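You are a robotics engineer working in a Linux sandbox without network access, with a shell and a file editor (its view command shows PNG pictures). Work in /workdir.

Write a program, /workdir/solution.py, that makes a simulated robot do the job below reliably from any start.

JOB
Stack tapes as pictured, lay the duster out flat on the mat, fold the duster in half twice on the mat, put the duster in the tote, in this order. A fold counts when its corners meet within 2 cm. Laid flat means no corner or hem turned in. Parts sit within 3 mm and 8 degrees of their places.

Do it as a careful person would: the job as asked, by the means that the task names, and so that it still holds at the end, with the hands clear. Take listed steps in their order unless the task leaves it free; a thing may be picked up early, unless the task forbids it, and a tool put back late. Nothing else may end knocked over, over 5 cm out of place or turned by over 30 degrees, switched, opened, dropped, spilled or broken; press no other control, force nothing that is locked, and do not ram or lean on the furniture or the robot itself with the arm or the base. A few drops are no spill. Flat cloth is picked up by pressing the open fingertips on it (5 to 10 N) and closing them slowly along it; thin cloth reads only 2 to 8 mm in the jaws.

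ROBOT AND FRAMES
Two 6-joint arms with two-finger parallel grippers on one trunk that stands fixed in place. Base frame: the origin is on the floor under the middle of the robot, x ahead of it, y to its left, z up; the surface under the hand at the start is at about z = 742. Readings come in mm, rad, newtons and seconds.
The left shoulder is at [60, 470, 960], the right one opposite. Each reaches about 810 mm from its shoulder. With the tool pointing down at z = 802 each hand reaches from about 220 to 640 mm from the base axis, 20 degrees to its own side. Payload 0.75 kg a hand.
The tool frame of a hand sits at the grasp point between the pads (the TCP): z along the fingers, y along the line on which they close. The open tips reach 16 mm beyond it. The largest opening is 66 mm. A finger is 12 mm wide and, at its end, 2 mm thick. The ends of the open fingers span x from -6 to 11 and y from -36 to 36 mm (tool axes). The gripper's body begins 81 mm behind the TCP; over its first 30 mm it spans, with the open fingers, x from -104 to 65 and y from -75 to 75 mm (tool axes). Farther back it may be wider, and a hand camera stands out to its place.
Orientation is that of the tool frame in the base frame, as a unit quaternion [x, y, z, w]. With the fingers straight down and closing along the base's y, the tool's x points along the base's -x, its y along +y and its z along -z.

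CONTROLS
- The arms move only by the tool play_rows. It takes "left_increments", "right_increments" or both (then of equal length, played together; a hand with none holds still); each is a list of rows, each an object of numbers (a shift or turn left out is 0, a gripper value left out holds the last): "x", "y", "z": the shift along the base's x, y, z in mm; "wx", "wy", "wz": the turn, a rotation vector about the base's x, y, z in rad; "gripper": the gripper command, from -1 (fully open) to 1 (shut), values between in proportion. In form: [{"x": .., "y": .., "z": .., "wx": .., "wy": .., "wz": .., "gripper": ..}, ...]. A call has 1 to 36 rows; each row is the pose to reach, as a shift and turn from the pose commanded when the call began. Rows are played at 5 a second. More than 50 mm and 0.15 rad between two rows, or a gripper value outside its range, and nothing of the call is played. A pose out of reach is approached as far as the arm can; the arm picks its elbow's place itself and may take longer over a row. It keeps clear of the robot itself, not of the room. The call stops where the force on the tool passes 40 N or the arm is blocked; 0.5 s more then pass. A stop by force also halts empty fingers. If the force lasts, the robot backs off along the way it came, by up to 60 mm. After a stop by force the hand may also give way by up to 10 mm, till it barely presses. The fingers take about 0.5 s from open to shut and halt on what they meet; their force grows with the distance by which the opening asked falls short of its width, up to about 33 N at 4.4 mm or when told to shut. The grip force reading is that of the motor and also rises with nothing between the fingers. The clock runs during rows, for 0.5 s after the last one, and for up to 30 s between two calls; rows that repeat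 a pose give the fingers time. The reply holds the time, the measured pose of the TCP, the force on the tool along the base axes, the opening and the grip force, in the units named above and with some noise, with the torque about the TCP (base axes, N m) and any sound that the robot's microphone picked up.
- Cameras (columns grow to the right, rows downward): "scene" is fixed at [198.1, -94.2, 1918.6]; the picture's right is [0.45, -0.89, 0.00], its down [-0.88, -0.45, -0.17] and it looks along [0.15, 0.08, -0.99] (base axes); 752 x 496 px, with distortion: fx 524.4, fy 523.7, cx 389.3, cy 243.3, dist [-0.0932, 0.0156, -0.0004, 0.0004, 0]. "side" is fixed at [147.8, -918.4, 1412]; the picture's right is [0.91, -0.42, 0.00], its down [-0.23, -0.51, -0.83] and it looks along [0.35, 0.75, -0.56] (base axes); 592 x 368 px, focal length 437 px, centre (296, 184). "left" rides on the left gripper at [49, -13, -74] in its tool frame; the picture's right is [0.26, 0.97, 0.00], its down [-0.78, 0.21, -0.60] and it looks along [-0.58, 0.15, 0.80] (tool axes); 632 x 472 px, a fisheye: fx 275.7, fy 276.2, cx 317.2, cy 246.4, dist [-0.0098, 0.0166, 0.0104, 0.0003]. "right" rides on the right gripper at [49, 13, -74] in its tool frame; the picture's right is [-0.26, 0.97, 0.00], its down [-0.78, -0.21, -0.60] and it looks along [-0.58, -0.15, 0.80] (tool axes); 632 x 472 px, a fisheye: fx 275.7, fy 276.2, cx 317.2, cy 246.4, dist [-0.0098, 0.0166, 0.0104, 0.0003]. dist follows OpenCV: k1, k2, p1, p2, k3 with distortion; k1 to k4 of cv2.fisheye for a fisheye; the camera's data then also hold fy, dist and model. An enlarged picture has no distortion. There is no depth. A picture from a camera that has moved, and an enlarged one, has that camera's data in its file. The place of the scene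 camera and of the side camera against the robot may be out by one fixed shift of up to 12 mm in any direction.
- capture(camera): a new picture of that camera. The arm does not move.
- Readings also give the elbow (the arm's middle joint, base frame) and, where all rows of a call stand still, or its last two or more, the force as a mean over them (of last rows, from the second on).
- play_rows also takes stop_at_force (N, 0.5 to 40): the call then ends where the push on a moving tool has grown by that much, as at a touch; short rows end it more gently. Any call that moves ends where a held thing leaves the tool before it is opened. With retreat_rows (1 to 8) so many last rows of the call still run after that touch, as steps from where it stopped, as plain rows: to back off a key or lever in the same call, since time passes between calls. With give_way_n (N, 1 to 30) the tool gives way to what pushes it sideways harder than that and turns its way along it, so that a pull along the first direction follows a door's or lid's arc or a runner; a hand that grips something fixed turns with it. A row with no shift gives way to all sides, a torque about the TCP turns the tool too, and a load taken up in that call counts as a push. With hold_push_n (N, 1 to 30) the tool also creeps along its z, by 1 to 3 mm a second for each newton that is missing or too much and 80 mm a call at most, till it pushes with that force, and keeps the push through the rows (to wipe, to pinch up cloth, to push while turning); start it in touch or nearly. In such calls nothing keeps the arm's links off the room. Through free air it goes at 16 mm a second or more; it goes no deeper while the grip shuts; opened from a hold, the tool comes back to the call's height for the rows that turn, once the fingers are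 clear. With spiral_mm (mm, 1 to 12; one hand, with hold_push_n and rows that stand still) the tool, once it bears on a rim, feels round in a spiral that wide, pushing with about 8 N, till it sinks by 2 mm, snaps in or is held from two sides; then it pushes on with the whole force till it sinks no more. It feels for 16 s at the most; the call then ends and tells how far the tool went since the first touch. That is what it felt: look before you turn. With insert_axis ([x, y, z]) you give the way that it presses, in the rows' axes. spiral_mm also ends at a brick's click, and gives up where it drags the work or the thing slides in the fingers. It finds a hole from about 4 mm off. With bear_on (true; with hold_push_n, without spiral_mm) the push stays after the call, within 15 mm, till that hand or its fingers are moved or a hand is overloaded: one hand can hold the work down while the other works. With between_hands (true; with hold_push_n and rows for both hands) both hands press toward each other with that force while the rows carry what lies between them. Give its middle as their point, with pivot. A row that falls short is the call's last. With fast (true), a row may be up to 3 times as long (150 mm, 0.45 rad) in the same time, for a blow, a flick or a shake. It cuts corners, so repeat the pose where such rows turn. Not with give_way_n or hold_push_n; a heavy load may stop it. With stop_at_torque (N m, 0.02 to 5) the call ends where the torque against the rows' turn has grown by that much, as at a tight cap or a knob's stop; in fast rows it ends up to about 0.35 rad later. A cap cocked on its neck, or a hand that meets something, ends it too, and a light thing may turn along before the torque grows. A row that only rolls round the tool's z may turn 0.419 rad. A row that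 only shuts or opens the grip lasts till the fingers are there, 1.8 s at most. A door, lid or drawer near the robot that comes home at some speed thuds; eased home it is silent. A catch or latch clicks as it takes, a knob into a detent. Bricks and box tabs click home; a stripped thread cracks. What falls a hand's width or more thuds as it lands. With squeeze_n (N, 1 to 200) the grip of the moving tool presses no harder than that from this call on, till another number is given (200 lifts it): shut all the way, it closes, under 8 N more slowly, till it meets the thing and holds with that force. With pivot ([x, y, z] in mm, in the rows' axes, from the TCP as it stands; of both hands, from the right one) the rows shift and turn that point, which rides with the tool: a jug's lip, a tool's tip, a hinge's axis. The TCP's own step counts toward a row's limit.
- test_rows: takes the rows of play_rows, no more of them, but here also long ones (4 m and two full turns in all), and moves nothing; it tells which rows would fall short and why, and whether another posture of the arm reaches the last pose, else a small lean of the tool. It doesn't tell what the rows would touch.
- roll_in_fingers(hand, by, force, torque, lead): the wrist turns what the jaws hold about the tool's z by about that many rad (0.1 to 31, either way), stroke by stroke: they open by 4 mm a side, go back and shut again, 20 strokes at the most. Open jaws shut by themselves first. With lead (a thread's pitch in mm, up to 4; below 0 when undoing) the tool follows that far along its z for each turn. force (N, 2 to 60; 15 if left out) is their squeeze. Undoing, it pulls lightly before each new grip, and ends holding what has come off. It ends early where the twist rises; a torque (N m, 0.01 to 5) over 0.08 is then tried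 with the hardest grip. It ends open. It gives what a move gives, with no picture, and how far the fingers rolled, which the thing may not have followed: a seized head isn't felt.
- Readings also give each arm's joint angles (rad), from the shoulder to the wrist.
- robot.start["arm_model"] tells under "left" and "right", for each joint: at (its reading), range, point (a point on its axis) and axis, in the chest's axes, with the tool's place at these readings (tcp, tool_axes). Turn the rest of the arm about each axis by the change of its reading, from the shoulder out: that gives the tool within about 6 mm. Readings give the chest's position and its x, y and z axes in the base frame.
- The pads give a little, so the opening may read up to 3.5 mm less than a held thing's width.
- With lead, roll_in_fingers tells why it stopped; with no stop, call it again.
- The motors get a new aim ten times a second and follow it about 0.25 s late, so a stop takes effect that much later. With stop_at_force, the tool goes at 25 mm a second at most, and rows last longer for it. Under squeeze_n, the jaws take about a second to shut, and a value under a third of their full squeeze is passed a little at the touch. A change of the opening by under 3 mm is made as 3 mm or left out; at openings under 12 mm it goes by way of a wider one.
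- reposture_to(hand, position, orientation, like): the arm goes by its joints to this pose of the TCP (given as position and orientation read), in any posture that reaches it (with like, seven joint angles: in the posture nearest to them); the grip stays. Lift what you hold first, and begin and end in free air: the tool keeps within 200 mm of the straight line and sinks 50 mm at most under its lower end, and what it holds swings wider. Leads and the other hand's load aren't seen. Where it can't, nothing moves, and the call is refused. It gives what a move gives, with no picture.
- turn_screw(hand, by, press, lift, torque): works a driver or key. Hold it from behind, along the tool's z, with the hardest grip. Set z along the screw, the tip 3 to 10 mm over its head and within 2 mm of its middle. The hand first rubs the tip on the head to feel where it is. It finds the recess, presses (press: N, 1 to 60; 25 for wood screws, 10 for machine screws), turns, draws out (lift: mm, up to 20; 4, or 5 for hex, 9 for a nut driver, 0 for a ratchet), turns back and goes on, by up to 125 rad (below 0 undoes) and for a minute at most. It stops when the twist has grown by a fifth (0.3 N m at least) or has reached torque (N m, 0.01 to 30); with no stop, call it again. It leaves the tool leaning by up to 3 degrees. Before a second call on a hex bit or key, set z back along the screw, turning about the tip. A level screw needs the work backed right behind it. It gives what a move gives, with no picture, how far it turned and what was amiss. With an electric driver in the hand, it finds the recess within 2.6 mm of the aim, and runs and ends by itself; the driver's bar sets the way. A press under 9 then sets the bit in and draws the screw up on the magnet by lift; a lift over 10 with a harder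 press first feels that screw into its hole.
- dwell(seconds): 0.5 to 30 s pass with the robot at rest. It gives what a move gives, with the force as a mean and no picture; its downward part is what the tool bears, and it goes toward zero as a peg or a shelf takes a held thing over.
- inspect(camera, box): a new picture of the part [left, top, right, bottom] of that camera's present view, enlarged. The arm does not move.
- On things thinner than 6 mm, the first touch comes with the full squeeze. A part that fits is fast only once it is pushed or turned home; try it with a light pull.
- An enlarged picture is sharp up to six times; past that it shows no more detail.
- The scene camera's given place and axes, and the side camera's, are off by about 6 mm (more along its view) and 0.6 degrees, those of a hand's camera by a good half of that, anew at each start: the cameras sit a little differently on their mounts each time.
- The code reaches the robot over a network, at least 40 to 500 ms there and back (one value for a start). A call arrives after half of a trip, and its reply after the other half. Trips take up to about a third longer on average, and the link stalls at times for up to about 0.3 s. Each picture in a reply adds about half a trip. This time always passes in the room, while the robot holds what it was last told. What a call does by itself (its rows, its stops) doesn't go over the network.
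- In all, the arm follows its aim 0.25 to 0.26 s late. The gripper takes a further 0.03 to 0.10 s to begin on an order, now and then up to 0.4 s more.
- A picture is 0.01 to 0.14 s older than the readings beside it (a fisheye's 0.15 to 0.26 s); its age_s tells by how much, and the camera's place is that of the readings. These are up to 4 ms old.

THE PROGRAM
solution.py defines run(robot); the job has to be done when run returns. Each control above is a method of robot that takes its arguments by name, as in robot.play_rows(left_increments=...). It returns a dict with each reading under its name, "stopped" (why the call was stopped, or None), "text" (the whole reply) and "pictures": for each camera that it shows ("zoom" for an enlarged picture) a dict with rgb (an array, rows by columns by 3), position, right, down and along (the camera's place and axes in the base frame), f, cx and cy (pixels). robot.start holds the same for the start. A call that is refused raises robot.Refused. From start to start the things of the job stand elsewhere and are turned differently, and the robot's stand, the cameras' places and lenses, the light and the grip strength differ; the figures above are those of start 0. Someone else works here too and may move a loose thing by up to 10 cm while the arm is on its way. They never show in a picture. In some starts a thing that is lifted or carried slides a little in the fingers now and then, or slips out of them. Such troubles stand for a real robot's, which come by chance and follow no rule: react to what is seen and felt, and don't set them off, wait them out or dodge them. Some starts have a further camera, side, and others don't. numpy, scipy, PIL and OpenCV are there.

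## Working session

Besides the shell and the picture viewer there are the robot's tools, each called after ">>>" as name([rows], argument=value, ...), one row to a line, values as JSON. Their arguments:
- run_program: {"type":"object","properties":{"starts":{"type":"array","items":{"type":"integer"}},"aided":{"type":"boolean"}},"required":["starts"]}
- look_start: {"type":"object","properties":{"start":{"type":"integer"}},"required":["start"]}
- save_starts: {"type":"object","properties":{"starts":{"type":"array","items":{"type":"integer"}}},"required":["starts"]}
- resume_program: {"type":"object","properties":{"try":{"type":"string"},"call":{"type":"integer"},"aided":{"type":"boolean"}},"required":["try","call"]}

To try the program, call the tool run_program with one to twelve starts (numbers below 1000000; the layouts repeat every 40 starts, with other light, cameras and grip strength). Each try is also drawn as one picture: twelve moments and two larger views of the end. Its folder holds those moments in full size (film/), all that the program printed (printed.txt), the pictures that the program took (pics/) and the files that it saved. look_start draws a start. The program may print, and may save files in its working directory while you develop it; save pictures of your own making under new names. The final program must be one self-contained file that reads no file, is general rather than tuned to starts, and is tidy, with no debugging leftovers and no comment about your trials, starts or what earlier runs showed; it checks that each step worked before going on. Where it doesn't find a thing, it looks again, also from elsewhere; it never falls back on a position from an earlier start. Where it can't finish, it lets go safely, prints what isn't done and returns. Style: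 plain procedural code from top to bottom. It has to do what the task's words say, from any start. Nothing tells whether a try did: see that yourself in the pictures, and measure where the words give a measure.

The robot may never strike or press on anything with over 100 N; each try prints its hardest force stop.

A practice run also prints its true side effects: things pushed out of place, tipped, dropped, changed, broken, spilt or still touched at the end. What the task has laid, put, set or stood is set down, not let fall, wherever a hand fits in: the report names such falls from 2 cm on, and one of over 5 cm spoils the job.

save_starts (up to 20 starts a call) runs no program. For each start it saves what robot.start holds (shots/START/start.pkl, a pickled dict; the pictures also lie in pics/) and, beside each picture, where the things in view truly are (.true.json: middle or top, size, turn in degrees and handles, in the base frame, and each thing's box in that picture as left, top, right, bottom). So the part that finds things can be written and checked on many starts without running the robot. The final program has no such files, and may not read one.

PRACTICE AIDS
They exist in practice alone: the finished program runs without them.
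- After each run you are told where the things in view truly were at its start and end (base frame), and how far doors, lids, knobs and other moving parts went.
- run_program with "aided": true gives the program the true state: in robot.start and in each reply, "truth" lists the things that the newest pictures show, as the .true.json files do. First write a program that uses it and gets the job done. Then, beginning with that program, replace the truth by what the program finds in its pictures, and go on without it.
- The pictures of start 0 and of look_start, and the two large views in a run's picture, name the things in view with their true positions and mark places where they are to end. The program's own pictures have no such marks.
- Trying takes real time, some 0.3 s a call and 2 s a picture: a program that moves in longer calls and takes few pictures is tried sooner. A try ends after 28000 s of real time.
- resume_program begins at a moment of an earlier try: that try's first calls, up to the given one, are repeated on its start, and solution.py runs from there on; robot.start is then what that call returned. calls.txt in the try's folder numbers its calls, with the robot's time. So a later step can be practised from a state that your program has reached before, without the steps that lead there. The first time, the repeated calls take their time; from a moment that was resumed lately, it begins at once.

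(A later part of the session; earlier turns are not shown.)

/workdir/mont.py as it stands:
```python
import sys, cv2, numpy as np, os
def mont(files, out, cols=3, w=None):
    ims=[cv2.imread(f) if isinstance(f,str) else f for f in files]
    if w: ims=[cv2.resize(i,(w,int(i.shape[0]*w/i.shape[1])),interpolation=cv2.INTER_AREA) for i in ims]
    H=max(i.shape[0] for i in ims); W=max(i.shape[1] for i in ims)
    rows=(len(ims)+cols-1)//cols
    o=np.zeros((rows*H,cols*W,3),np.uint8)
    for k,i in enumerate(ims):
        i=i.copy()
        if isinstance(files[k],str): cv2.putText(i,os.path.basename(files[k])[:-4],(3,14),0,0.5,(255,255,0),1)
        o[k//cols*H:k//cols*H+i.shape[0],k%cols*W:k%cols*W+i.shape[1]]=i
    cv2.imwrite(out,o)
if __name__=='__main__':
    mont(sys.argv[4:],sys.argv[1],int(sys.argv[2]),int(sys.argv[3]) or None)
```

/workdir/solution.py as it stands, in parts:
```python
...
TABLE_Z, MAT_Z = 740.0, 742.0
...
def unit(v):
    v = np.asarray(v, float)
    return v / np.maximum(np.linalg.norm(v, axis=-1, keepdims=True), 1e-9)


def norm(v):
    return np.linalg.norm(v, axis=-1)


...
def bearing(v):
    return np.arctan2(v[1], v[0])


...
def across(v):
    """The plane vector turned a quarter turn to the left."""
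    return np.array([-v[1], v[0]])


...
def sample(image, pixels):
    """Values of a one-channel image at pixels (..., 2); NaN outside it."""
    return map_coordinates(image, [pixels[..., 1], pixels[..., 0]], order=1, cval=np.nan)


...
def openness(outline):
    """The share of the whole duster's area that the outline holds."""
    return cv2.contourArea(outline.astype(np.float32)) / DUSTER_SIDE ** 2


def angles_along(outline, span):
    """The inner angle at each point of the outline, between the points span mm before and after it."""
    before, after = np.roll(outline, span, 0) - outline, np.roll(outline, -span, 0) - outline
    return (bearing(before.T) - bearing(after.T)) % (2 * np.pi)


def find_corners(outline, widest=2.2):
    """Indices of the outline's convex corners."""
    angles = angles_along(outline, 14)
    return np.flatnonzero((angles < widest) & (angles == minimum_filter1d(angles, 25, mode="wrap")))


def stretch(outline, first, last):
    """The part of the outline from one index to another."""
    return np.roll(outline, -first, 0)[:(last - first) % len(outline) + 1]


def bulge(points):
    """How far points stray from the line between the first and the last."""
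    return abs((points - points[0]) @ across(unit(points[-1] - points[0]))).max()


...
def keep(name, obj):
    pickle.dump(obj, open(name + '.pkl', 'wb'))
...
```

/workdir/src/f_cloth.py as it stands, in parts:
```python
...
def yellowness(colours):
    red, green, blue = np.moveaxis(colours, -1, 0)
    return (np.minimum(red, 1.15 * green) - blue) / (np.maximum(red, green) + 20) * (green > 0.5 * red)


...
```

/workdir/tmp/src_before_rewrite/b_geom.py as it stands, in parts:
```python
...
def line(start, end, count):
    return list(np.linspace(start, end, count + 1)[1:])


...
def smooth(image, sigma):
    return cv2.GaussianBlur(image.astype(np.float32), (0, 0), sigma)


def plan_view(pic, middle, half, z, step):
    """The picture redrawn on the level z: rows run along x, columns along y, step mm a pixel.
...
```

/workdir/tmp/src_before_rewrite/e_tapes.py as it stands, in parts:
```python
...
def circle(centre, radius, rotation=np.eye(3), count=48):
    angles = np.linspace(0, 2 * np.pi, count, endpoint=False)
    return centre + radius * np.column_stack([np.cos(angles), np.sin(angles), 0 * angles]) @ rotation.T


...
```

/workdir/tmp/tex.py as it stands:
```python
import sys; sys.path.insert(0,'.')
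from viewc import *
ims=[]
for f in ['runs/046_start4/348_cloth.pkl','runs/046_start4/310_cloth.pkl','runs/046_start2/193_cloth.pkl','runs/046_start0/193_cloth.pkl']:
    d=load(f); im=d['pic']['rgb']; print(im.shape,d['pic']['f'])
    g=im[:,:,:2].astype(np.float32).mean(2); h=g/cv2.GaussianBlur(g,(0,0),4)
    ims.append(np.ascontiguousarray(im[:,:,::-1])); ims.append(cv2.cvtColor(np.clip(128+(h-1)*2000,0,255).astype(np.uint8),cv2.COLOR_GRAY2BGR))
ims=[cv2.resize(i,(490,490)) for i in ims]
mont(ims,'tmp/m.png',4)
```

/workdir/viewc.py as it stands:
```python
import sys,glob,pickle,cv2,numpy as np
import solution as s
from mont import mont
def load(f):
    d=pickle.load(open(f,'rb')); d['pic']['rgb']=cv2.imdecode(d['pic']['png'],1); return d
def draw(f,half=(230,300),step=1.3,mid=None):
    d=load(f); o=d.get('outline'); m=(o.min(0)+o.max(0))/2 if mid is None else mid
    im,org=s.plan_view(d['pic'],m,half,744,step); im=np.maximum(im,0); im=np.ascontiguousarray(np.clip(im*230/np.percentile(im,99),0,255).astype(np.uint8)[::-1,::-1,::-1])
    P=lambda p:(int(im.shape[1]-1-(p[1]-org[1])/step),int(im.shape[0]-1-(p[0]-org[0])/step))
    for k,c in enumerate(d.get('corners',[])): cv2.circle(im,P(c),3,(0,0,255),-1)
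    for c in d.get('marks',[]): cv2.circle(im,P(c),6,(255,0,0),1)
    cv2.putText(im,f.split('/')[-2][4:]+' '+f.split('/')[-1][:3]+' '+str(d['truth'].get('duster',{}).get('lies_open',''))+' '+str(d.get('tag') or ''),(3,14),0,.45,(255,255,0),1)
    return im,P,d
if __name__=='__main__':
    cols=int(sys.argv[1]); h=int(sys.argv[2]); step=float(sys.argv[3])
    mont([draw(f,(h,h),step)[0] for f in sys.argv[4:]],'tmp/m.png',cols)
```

View /workdir/tmp/m.png

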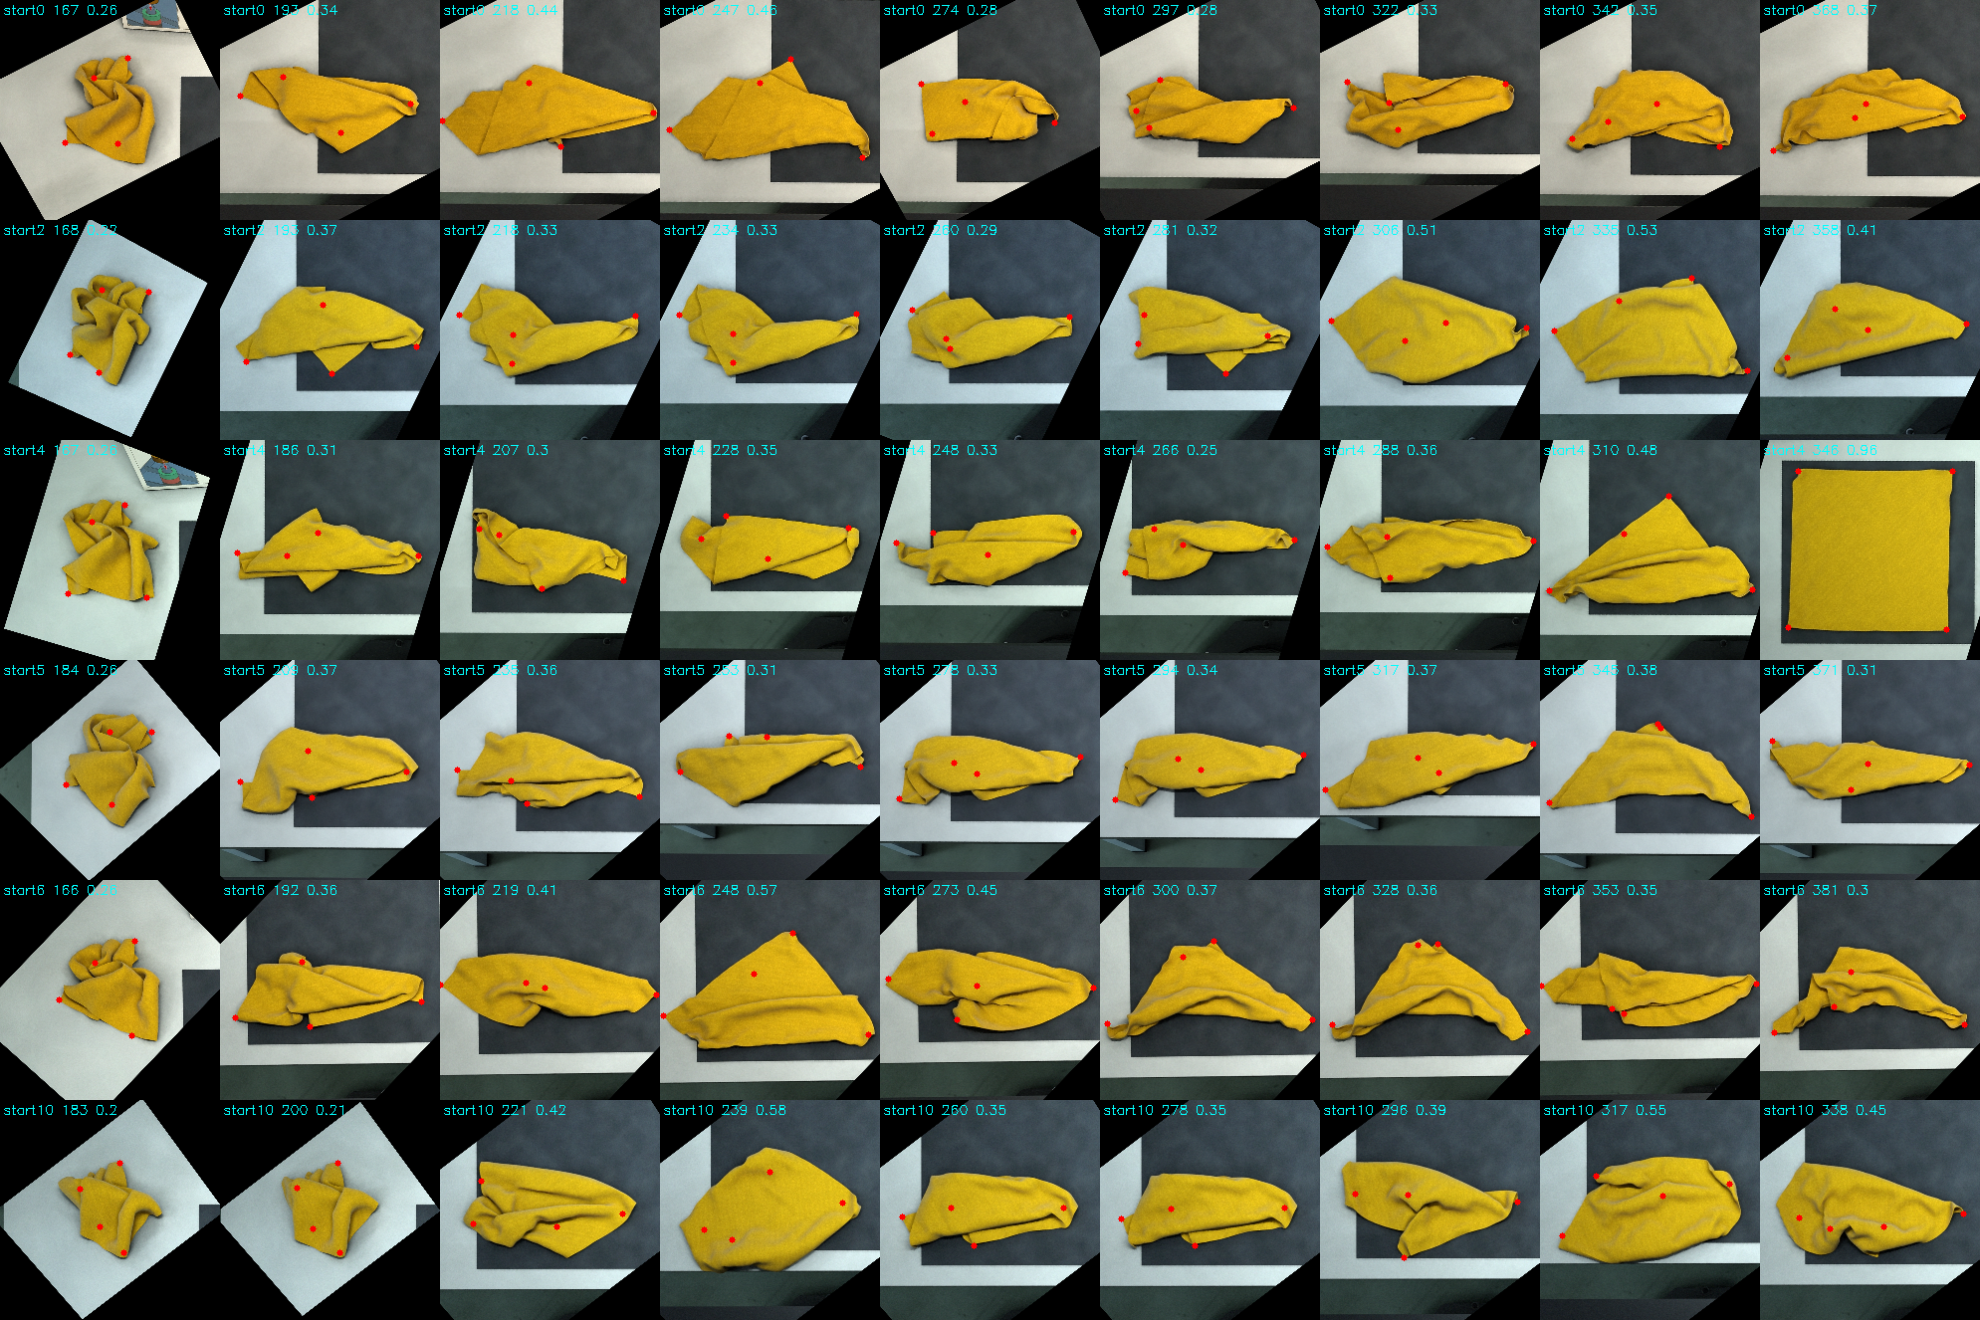

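```bash
cd /workdir && sed -i "s#'runs/046_start4/348_cloth.pkl'#sorted(glob.glob('runs/046_start4/*_cloth.pkl'))[8]#" tmp/tex.py && python3 tmp/tex.py
```

```text
(497, 752, 3) 1208.5
(497, 752, 3) 1262.1
(497, 752, 3) 1447.4
(497, 752, 3) 1485.6
```

View /workdir/tmp/m.png

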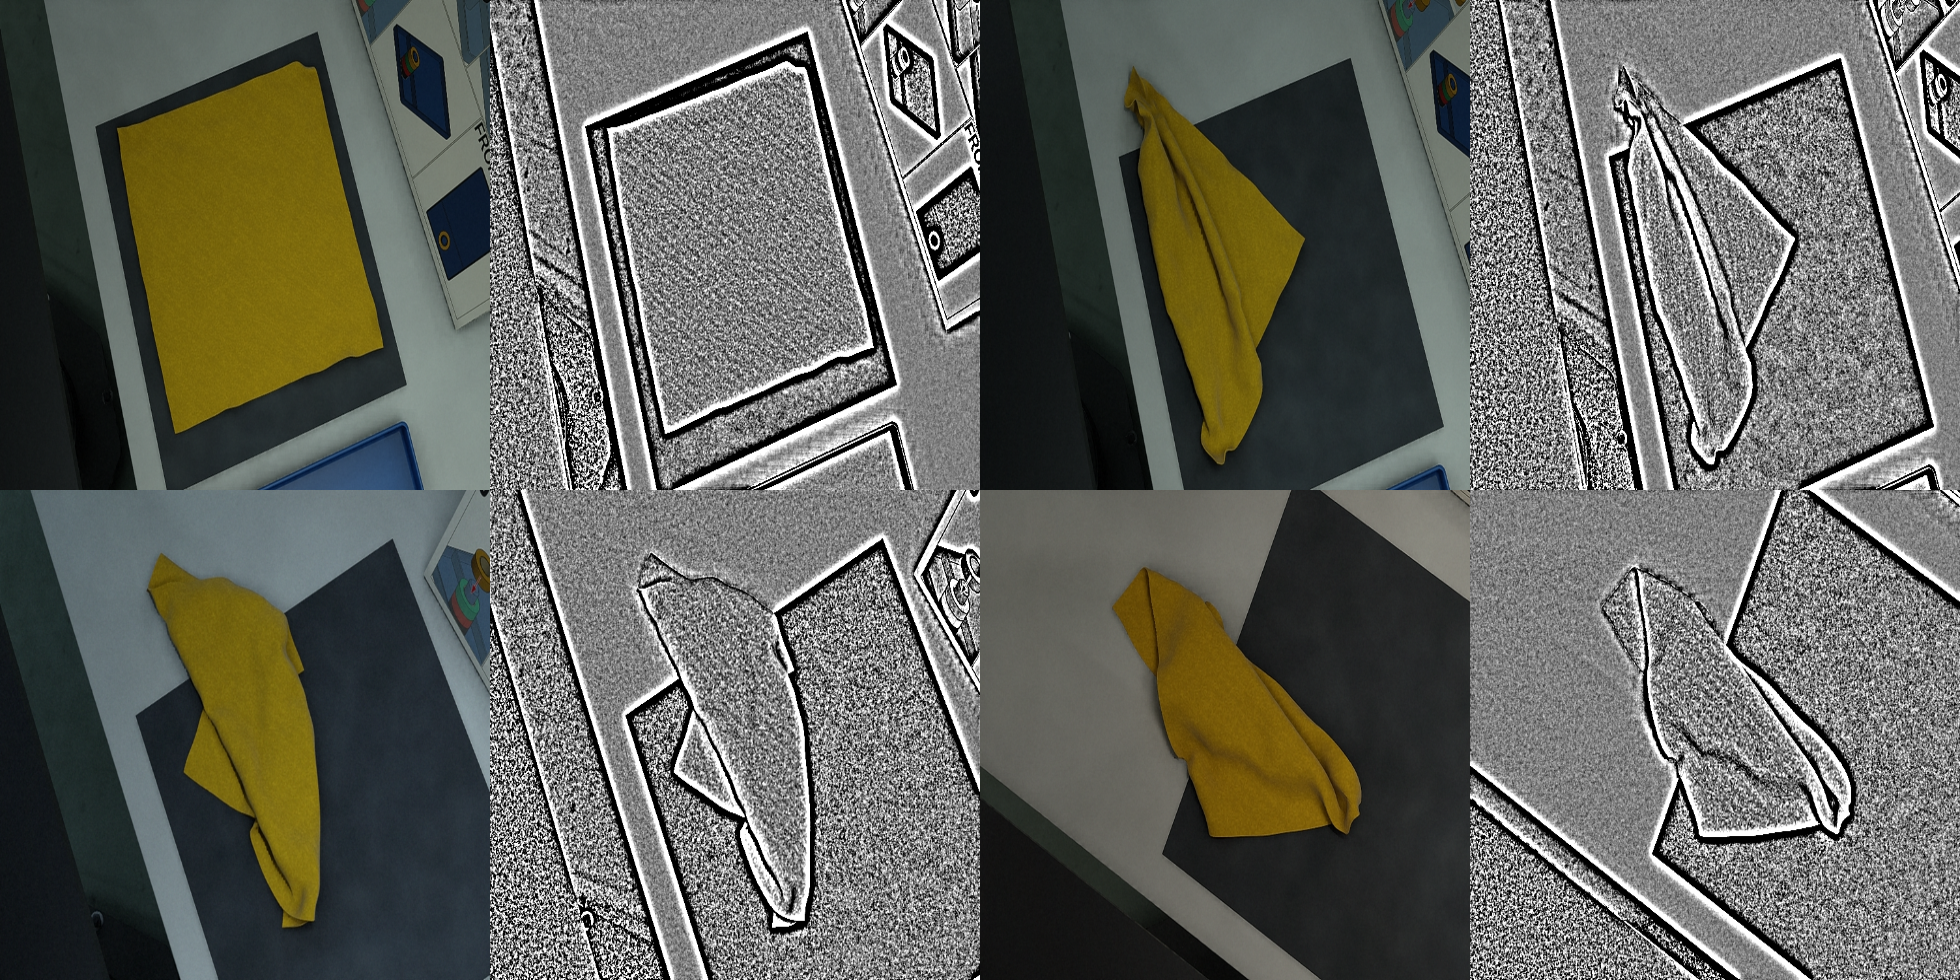

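```bash
cd /workdir && ls runs/051_start8/*.pkl runs/059_start8/*.pkl | tr '\n' ' '; cat > tmp/tex2.py <<'E'
import sys; sys.path.insert(0,'.')
from viewc import *
ims=[]
fs=[sorted(glob.glob('runs/046_start4/*_cloth.pkl'))[8],sorted(glob.glob('runs/046_start8/*_cloth.pkl'))[6],sorted(glob.glob('runs/046_start3/*_cloth.pkl'))[6]]
def spec(g,step):
    h=g/cv2.GaussianBlur(g,(0,0),8/step)-1; n=h.shape[0]; w=np.outer(np.hanning(n),np.hanning(n))
    F=np.abs(np.fft.fftshift(np.fft.fft2(h*w,(512,512))))
    k=np.unravel_index(F.argmax(),F.shape); f=(np.array(k)-256)/512/step; print('peak period %.2f'%(1/np.hypot(*f)),'dir',np.degrees(np.arctan2(f[1],f[0])).round(),'ratio %.1f'%(F.max()/np.median(F[156:356,156:356])),'std %.4f'%h.std())
    ims.append(cv2.cvtColor(cv2.resize(np.clip(128+h*2500,0,255).astype(np.uint8),(400,400)),cv2.COLOR_GRAY2BGR)); ims.append(cv2.cvtColor(cv2.resize(np.clip(F/F.max()*400,0,255).astype(np.uint8),(400,400)),cv2.COLOR_GRAY2BGR))
for f in fs:
    d=load(f); o=d['outline']; im,org=s.plan_view(d['pic'],o.mean(0),120,744,0.7); spec(im[:,:,:2].mean(2),0.7)
for f in sorted(glob.glob('runs/051_start8/*p_f1*.pkl')+glob.glob('runs/059_start8/*p_f2*.pkl'))[:1]:
    d=load(f); c=d['corners']; p=c[0][:2]; m=c.mean(0)[:2]; im,org=s.plan_view(d['pic'],p+30*np.sign(m-p),22,748,0.25); spec(im[:,:,:2].mean(2),0.25)
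mont(ims,'tmp/m.png',4)
E
python3 tmp/tex2.py
```

```text
runs/051_start8/358_p_left.pkl runs/051_start8/359_p_right.pkl runs/051_start8/367_bed.pkl runs/051_start8/368_p_left.pkl runs/051_start8/369_p_right.pkl runs/051_start8/372_held.pkl runs/051_start8/376_p_left.pkl runs/051_start8/377_mid.pkl runs/051_start8/377_p_right.pkl runs/051_start8/382_p_lowleft.pkl runs/051_start8/383_low.pkl runs/051_start8/383_p_lowright.pkl runs/051_start8/389_cloth.pkl runs/051_start8/389_state.pkl runs/051_start8/390_p_f1.pkl runs/051_start8/391_p_f1.pkl runs/059_start8/429_p_a.pkl runs/059_start8/438_p_b.pkl runs/059_start8/444_cloth.pkl runs/059_start8/444_state.pkl runs/059_start8/446_p_f2.pkl peak period 9.56 dir -136.0 ratio 22.8 std 0.0246
peak period 9.94 dir 134.0 ratio 22.2 std 0.0258
peak period 9.75 dir -45.0 ratio 20.2 std 0.0239Traceback (most recent call last):
  File "/workdir/tmp/tex2.py", line 13, in <module>
    d=load(f); c=d['corners']; p=c[0][:2]; m=c.mean(0)[:2]; im,org=s.plan_view(d['pic'],p+30*np.sign(m-p),22,748,0.25); spec(im[:,:,:2].mean(2),0.25)
                 ~^^^^^^^^^^^
KeyError: 'corners'
```

View /workdir/tmp/m.png

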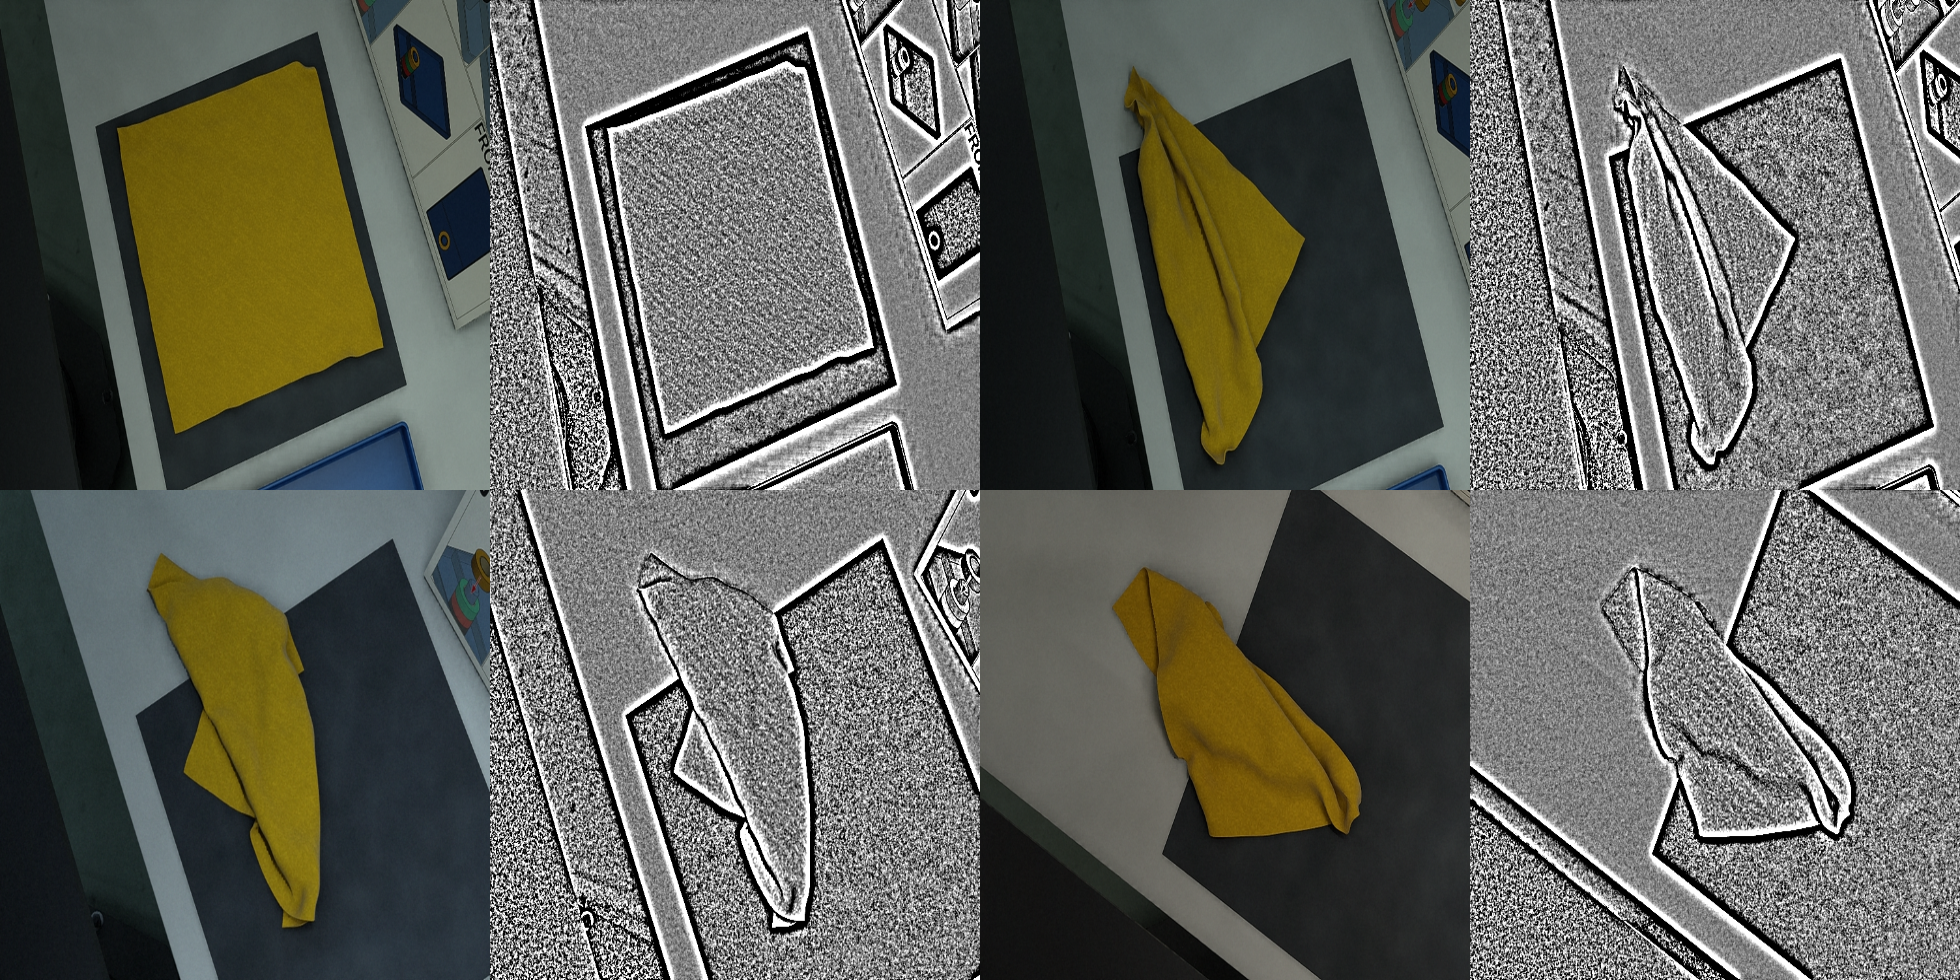

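```bash
cd /workdir && cat > tmp/tex3.py <<'E'
import sys; sys.path.insert(0,'.')
from viewc import *
def weave(pic,mid,half,sig=11):
    im,org=s.plan_view(pic,mid,half,746,1.0)
    g=np.log(np.maximum(im[:,:,:2].mean(2),1)); mask=(s.smooth(s.yellowness(im),0.8)>0.3).astype(np.uint8)
    mask=cv2.erode(mask,np.ones((5,5),np.uint8)).astype(np.float32)
    sm=lambda a,k: s.smooth(a*mask,k)/np.maximum(s.smooth(mask,k),1e-3)
    h=(sm(g,1.0)-sm(g,3.0))*mask
    h=h/np.sqrt(sm(h*h,3.5)+0.006**2)
    x,y=np.meshgrid(np.arange(h.shape[0]),np.arange(h.shape[1]),indexing='ij')
    A=np.radians(np.arange(0,180,7.5)); R=[]
    for a in A:
        ph=2*np.pi*(x*np.cos(a)+y*np.sin(a))/9.7
        R.append(np.hypot(sm(h*np.cos(ph),sig),sm(h*np.sin(ph),sig)))
    R=np.array(R); return im,org,mask,A[R.argmax(0)],R.max(0)
if __name__=='__main__':
  ims=[]
  fs=[sorted(glob.glob('runs/046_start4/*_cloth.pkl'))[8]]+['runs/046_start%s_cloth.pkl'%k for k in ('4/310','2/193','0/193','4/186','6/248','10/317','5/209')]
  for f in fs:
    d=load(f); o=d['outline']; im,org,mask,ang,st=weave(d['pic'],(o.min(0)+o.max(0))/2,225)
    im=np.maximum(im,0); im=np.ascontiguousarray(np.clip(im*230/np.percentile(im,99),0,255).astype(np.uint8)[:,:,::-1])
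    for i in range(0,451,11):
        for j in range(0,451,11):
            if mask[i,j]:
                v=np.array([np.cos(ang[i,j]),-np.sin(ang[i,j])])*st[i,j]*12
                cv2.line(im,(int((j-v[0])*16),int((i-v[1])*16)),(int((j+v[0])*16),int((i+v[1])*16)),(255,0,0),1,cv2.LINE_AA,4)
    for c in d['corners']: cv2.circle(im,(int(c[1]-org[1]),int(c[0]-org[0])),4,(0,0,255),-1)
    ims.append(im[::-1,::-1].copy())
  mont(ims,'tmp/m.png',4)
E
python3 tmp/tex3.py && echo ok
```

```text
ok
```

View /workdir/tmp/m.png

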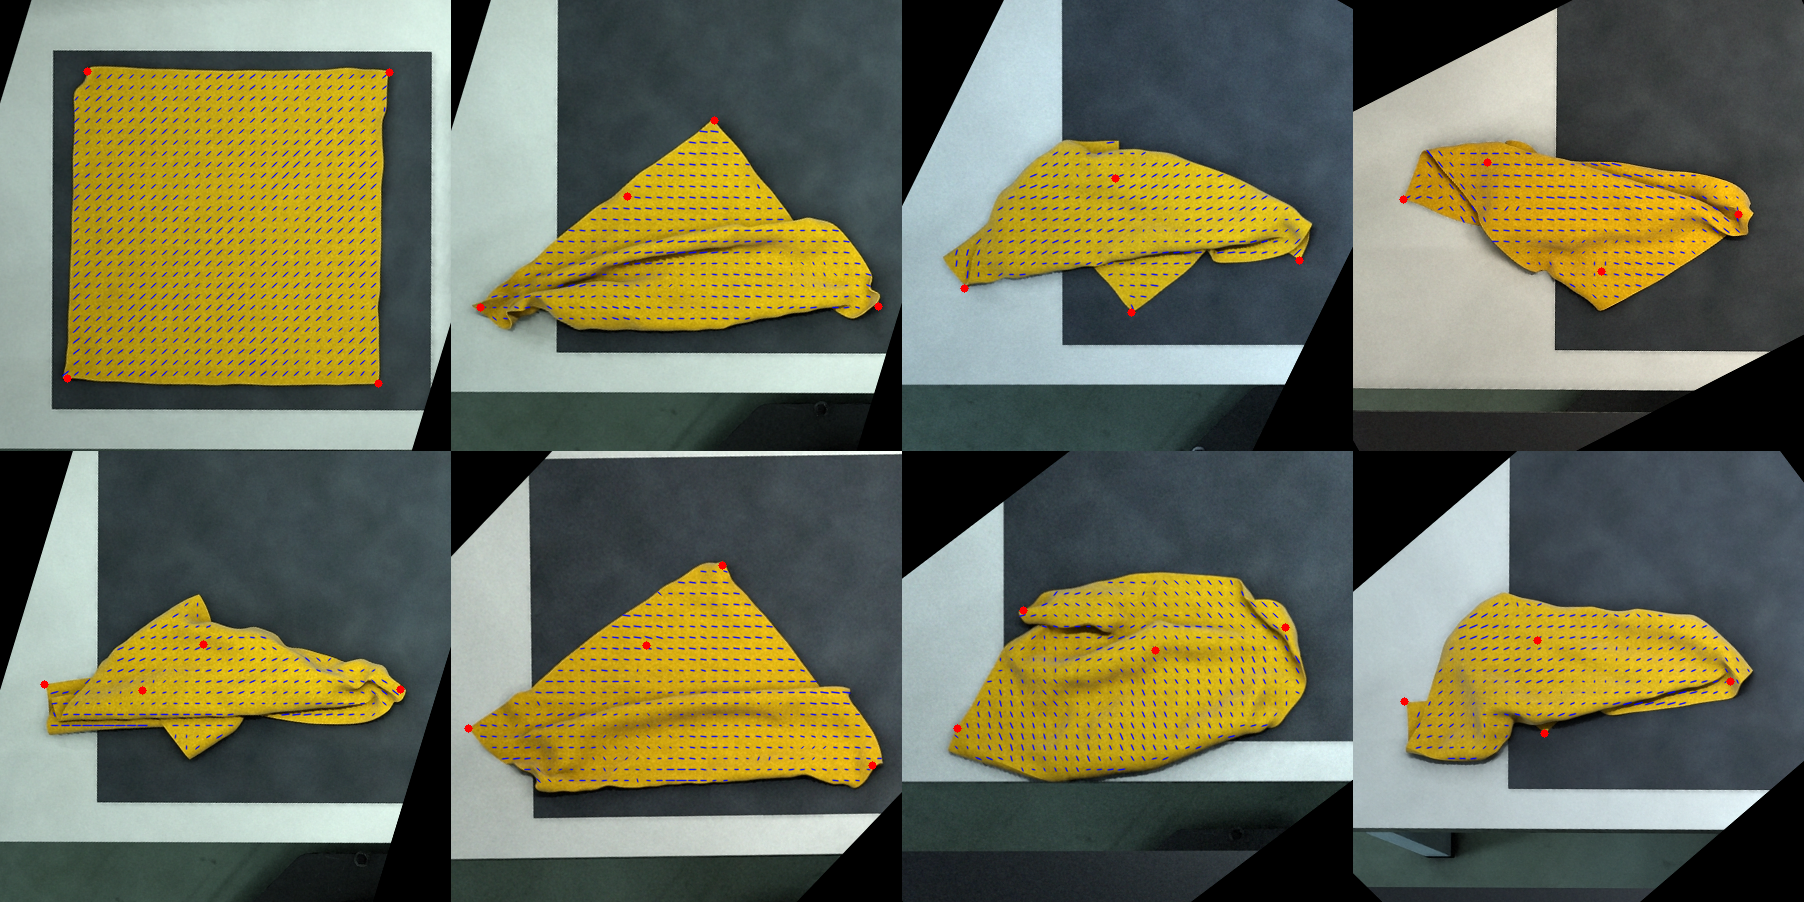

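```bash
cd /workdir && cat > tmp/hem.py <<'E'
import sys; sys.path.insert(0,'.')
from viewc import *
from solution import *
TWILL_PITCH=9.7
def hem_marks(pic, outline):
    """For each point of the outline: twill response by angle to the outline."""
    middle, half = (outline.min(0) + outline.max(0)) / 2, np.ptp(outline, axis=0) / 2 + 10
    colours, origin = plan_view(pic, middle, half, MAT_Z + 2, 1.0)
    mask = cv2.erode((smooth(yellowness(colours), 0.8) > 0.3).astype(np.uint8), np.ones((5, 5), np.uint8)).astype(np.float32)
    def mean(values, sigma):
        return smooth(values * mask, sigma) / np.maximum(smooth(mask, sigma), 1e-3)
    shade = np.log(np.maximum(colours[..., :2].mean(2), 1))
    ripple = mean(shade, 1.0) - mean(shade, 3.0)
    rough = np.sqrt(mean(ripple ** 2, 3.5))
    ripple /= np.hypot(rough, 0.006)
    along = unit(np.roll(outline, -10, 0) - np.roll(outline, 10, 0))
    inward = across(along.T).T
    inside = (outline + 10 * inward - origin)[:, ::-1]
    x, y = np.indices(mask.shape)
    angles = np.arange(24) * np.pi / 24
    R = []
    for angle in angles:
        phase = 2 * np.pi * (x * np.cos(angle) + y * np.sin(angle)) / TWILL_PITCH
        R.append(np.nan_to_num(sample(np.hypot(mean(ripple * np.cos(phase), 10), mean(ripple * np.sin(phase), 10)), inside)))
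    R = np.array(R).T
    rel = angles[None] - bearing(along.T)[:, None]
    W = R ** 4
    c = (W * np.exp(2j * rel)).sum(1) / W.sum(1).clip(1e-9)
    rim = np.nan_to_num(np.array([sample(shade, (outline + k * inward - origin)[:, ::-1]) for k in (2, 3, 4, 6, 8, 11, 14)])).T
    rr = np.nan_to_num(sample(rough, (outline + 6 * inward - origin)[:, ::-1])) / np.median(rough[mask > 0])
    return dict(c=c, R=R, rel=rel, rim=rim, rough=rr)
if __name__=='__main__':
    out=[]
    for f in sorted(glob.glob('runs/*/*_cloth.pkl')):
        d=load(f)
        if d.get('corners') is None or d.get('outline') is None or 'pose' not in d['pic']: continue
        out.append(dict(f=f,o=d['outline'],corners=d['corners'],**hem_marks(d['pic'],d['outline'])))
    pickle.dump(out,open('tmp/hem.pkl','wb')); print(len(out))
E
time python3 tmp/hem.py
cat > tmp/hemv.py <<'E'
import sys; sys.path.insert(0,'.')
from viewc import *
from solution import *
D={d['f']:d for d in pickle.load(open('tmp/hem.pkl','rb'))}
ims=[]
for f in [f for s_ in (0,2,5,4) for f in sorted(glob.glob('runs/046_start%d/*_cloth.pkl'%s_))[:6]]:
    im,P,_=draw(f,(150,215),430/330); d=D[f]; o=d['o']
    h=d['c'].imag; bend=abs(angles_along(o,12)-np.pi)
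    for i in range(0,len(o),3):
        if abs(h[i])>0.55 and abs(d['c'][i].real)<0.33*abs(h[i]) and bend[i]<0.22: cv2.circle(im,P(o[i]),1,(255,0,0) if h[i]>0 else (0,255,0),-1)
    ims.append(im)
mont(ims,'tmp/m.png',6)
E
python3 tmp/hemv.py && echo ok
```

```text
336
ok
real	1m4.096s
user	1m8.675s
sys	0m0.832s
```

View /workdir/tmp/m.png

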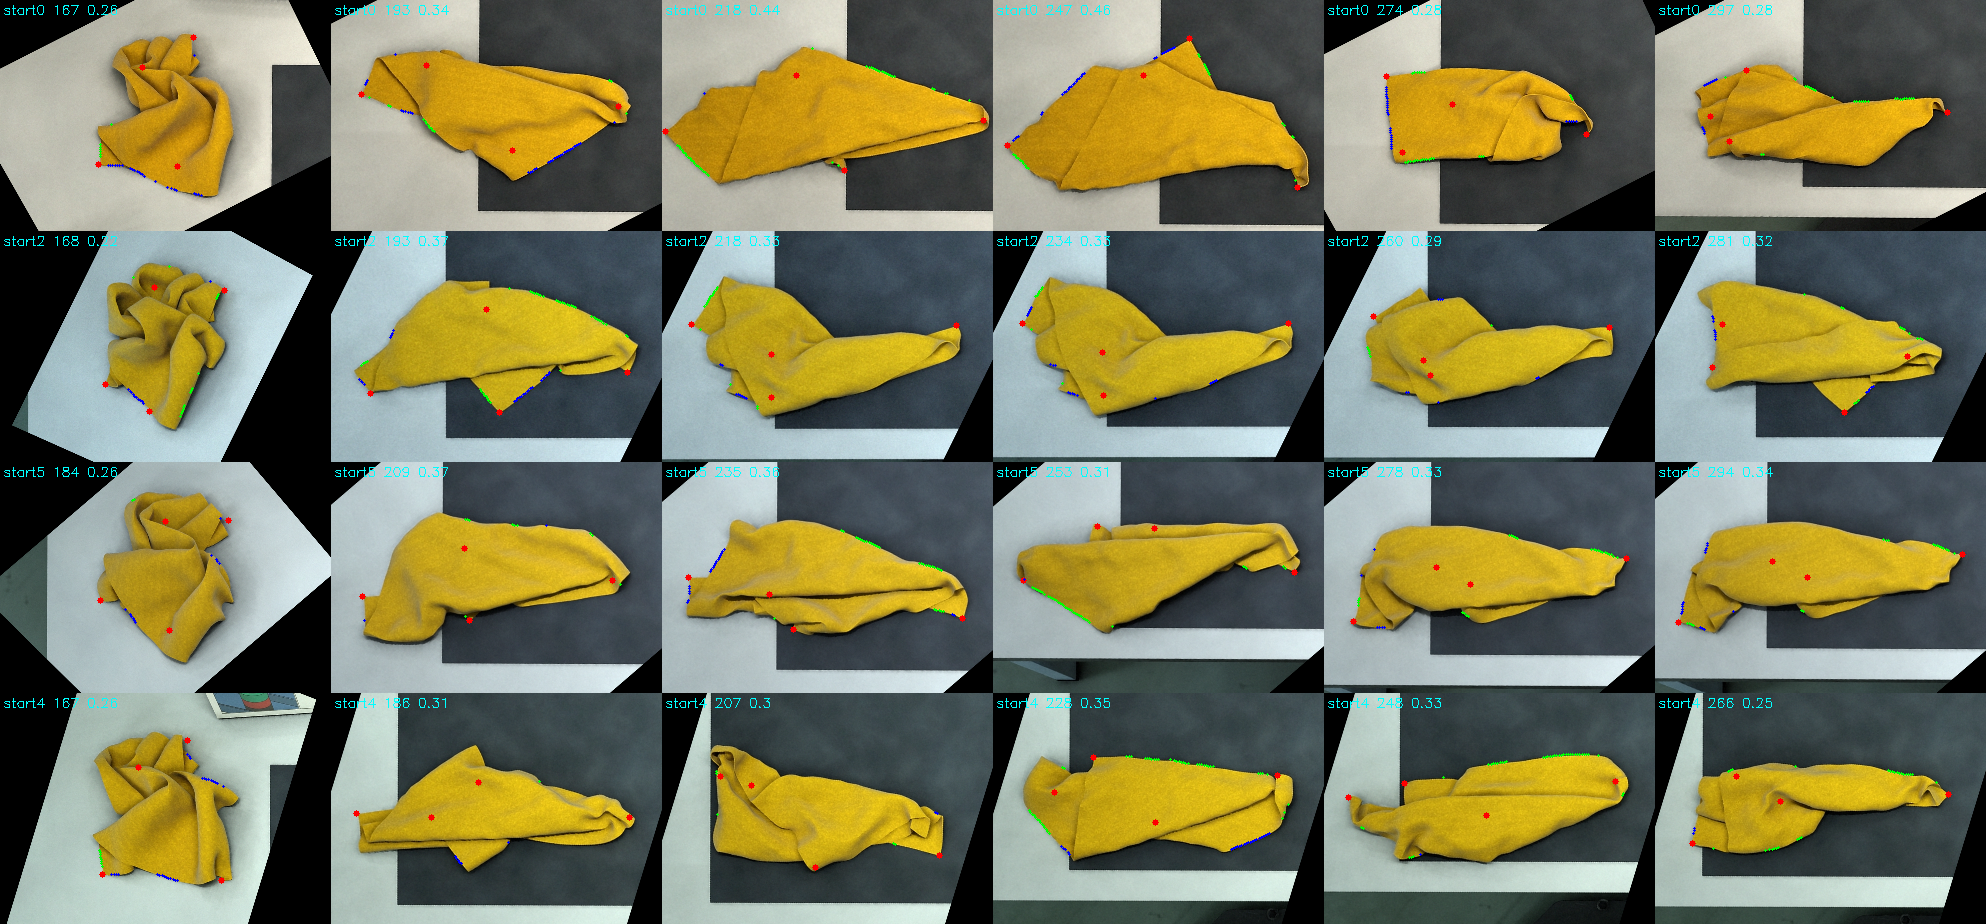

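```bash
cd /workdir && cat > tmp/clf.py <<'E'
import sys; sys.path.insert(0,'.')
from viewc import *
from solution import *
D=pickle.load(open('tmp/hem.pkl','rb'))
X=[];Y=[];M=[]
seen=set()
for d in D:
    o=d['o']; n=len(o); key=(round(o[:,0].mean()),round(o[:,1].mean()),n//10)
    if key in seen or openness(o)>0.9: continue
    seen.add(key)
    A={k:angles_along(o,k) for k in (5,10,20,32)}
    for i in find_corners(o,2.3):
        dist=norm(d['corners'][:,:2]-o[i]).min()
        legs=[np.arange(i+12,i+30)%n,np.arange(i-30,i-12)%n]
        tw=[d['c'][l].imag.mean() for l in legs]
        rim=np.array([(d['rim'][l][:,:3].mean(1)-d['rim'][l][:,4:].mean(1)).mean() for l in legs])
        rg=np.array([d['rough'][l].mean() for l in legs])
        bl=[bulge(stretch(o,(i+4)%n,(i+34)%n)),bulge(stretch(o,(i-34)%n,(i-4)%n))]
        f=dict(a5=abs(A[5][i]-1.95),a10=abs(A[10][i]-1.72),a20=abs(A[20][i]-1.64),a32=abs(A[32][i]-1.62),tw=abs(tw[0]-tw[1])/2,twmax=max(map(abs,tw)),rim=np.log(abs(rim).max()+.02),rg=np.log(rg.max()+.1),bmin=np.log(min(bl)+.3),bmax=np.log(max(bl)+.3),far=norm(o[i]-o.mean(0))/200)
        X.append(list(f.values())); Y.append(dist); M.append((d['f'],i))
X=np.array(X);Y=np.array(Y); names=list(f)
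print(len(Y),[(t,(Y<t).sum()) for t in (6,10,15,25,40)])
def fit(cols,y,keep):
    Z=np.c_[X[:,cols],np.ones(len(X))][keep]; y=y[keep]
    r=minimize(lambda w:np.logaddexp(0,-(2*y-1)*(Z@w)).sum()+0.05*w[:-1]@w[:-1],np.zeros(Z.shape[1]))
    p=1/(1+np.exp(-Z@r.x)); print([names[c] for c in cols],r.x.round(2).tolist(),'loss %.3f'%(r.fun/len(y)),[(t,int((p>t).sum()),round(float(y[p>t].mean()),2)) for t in (.3,.5,.7,.85)])
    return r.x
y=(Y<12)*1.; keep=(Y<12)|(Y>20); print(y[keep].sum(),keep.sum())
fit(list(range(len(names))),y,keep)
for c in ([2,4],[1,2,3],[1,2,3,8,9],[1,2,3,4],[1,2,4,6,7],[2,4,7,10],[1,3,4,6,7,10]): fit(c,y,keep)
E
python3 tmp/clf.py
```

```text
1228 [(6, np.int64(500)), (10, np.int64(571)), (15, np.int64(625)), (25, np.int64(692)), (40, np.int64(816))]
596.0 1170
['a5', 'a10', 'a20', 'a32', 'tw', 'twmax', 'rim', 'rg', 'bmin', 'bmax', 'far'] [-1.36, -0.85, 0.58, -1.21, 0.54, -0.64, -0.46, -0.2, 0.07, 0.47, 3.21, -2.75] loss 0.573 [(0.3, 894, 0.6), (0.5, 615, 0.71), (0.7, 312, 0.81), (0.85, 73, 0.93)]
['a20', 'tw'] [-1.77, 0.66, 0.33] loss 0.663 [(0.3, 1104, 0.52), (0.5, 656, 0.62), (0.7, 12, 0.5), (0.85, 0, nan)]
['a10', 'a20', 'a32'] [-2.19, 1.12, -1.79, 1.02] loss 0.645 [(0.3, 1055, 0.54), (0.5, 644, 0.63), (0.7, 86, 0.72), (0.85, 0, nan)]
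['a10', 'a20', 'a32', 'bmin', 'bmax'] [-2.29, 1.28, -2.12, -0.0, 0.21, 0.89] loss 0.643 [(0.3, 1041, 0.55), (0.5, 661, 0.64), (0.7, 81, 0.69), (0.85, 0, nan)]
['a10', 'a20', 'a32', 'tw'] [-2.17, 1.1, -1.68, 0.41, 0.82] loss 0.644 [(0.3, 1059, 0.54), (0.5, 628, 0.63), (0.7, 101, 0.67), (0.85, 0, nan)]
['a10', 'a20', 'tw', 'rim', 'rg'] [-1.46, -0.73, 0.27, -0.56, -0.06, -0.64] loss 0.634 [(0.3, 1042, 0.53), (0.5, 601, 0.67), (0.7, 192, 0.8), (0.85, 0, nan)]
['a20', 'tw', 'rg', 'far'] [-1.44, 0.1, -0.45, 3.19, -1.72] loss 0.604 [(0.3, 959, 0.56), (0.5, 617, 0.68), (0.7, 258, 0.81), (0.85, 5, 1.0)]
['a10', 'a32', 'tw', 'rim', 'rg', 'far'] [-1.8, -0.6, -0.14, -0.45, -0.09, 3.06, -2.5] loss 0.586 [(0.3, 917, 0.59), (0.5, 603, 0.7), (0.7, 289, 0.82), (0.85, 57, 0.95)]/workdir/tmp/clf.py:26: RuntimeWarning: Mean of empty slice.
  p=1/(1+np.exp(-Z@r.x)); print([names[c] for c in cols],r.x.round(2).tolist(),'loss %.3f'%(r.fun/len(y)),[(t,int((p>t).sum()),round(float(y[p>t].mean()),2)) for t in (.3,.5,.7,.85)])
numpy/_core/_methods.py:144: RuntimeWarning: invalid value encountered in scalar divide
  ret = ret.dtype.type(ret / rcount)
```

```bash
cd /workdir && cat >> tmp/clf.py <<'E'
print('---')
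c={n:X[:,k] for k,n in enumerate(names)}
for tol in (0.2,0.3,0.45):
    clean=(c['a10']<tol)&(c['a20']<tol)
    for nm,m in (('all',clean),('tw>.3',clean&(c['tw']>.3)),('tw>.5',clean&(c['tw']>.5)),('tw>.65',clean&(c['tw']>.65)),('rim<.05',clean&(c['rim']<np.log(.07))),('rim<.05,tw>.4',clean&(c['rim']<np.log(.07))&(c['tw']>.4)),('rim<.1,tw>.4',clean&(c['rim']<np.log(.12))&(c['tw']>.4))):
        print(tol,nm,m.sum(),'prec %.2f'%(Y[m]<15).mean(),end=' | ')
    print()
m=(c['a10']<.3)&(c['a20']<.3)
ims=[]
rng=np.random.default_rng(0)
for sel in (m&(Y>20),m&(Y<12)):
  for k in rng.permutation(np.flatnonzero(sel))[:36]:
    f,i=M[k]; d=[d for d in D if d['f']==f][0]
    im=draw(f,(40,40),0.5,d['o'][i])[0]; im[:18]=0; cv2.putText(im,'%d tw%.2f r%.2f'%(Y[k],c['tw'][k],np.exp(c['rim'][k])-.02),(2,13),0,.45,(255,255,255),1); ims.append(im)
mont(ims,'tmp/m.png',12)
E
python3 tmp/clf.py 2>/dev/null | sed -n '/---/,$p'
```

```text
---
0.2 all 352 prec 0.64 | 0.2 tw>.3 261 prec 0.65 | 0.2 tw>.5 172 prec 0.63 | 0.2 tw>.65 117 prec 0.56 | 0.2 rim<.05 195 prec 0.76 | 0.2 rim<.05,tw>.4 137 prec 0.76 | 0.2 rim<.1,tw>.4 176 prec 0.68 | 
0.3 all 500 prec 0.64 | 0.3 tw>.3 358 prec 0.65 | 0.3 tw>.5 238 prec 0.65 | 0.3 tw>.65 149 prec 0.58 | 0.3 rim<.05 254 prec 0.79 | 0.3 rim<.05,tw>.4 182 prec 0.79 | 0.3 rim<.1,tw>.4 236 prec 0.70 | 
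0.45 all 727 prec 0.59 | 0.45 tw>.3 497 prec 0.61 | 0.45 tw>.5 314 prec 0.65 | 0.45 tw>.65 182 prec 0.61 | 0.45 rim<.05 317 prec 0.77 | 0.45 rim<.05,tw>.4 225 prec 0.78 | 0.45 rim<.1,tw>.4 303 prec 0.70 | 
```

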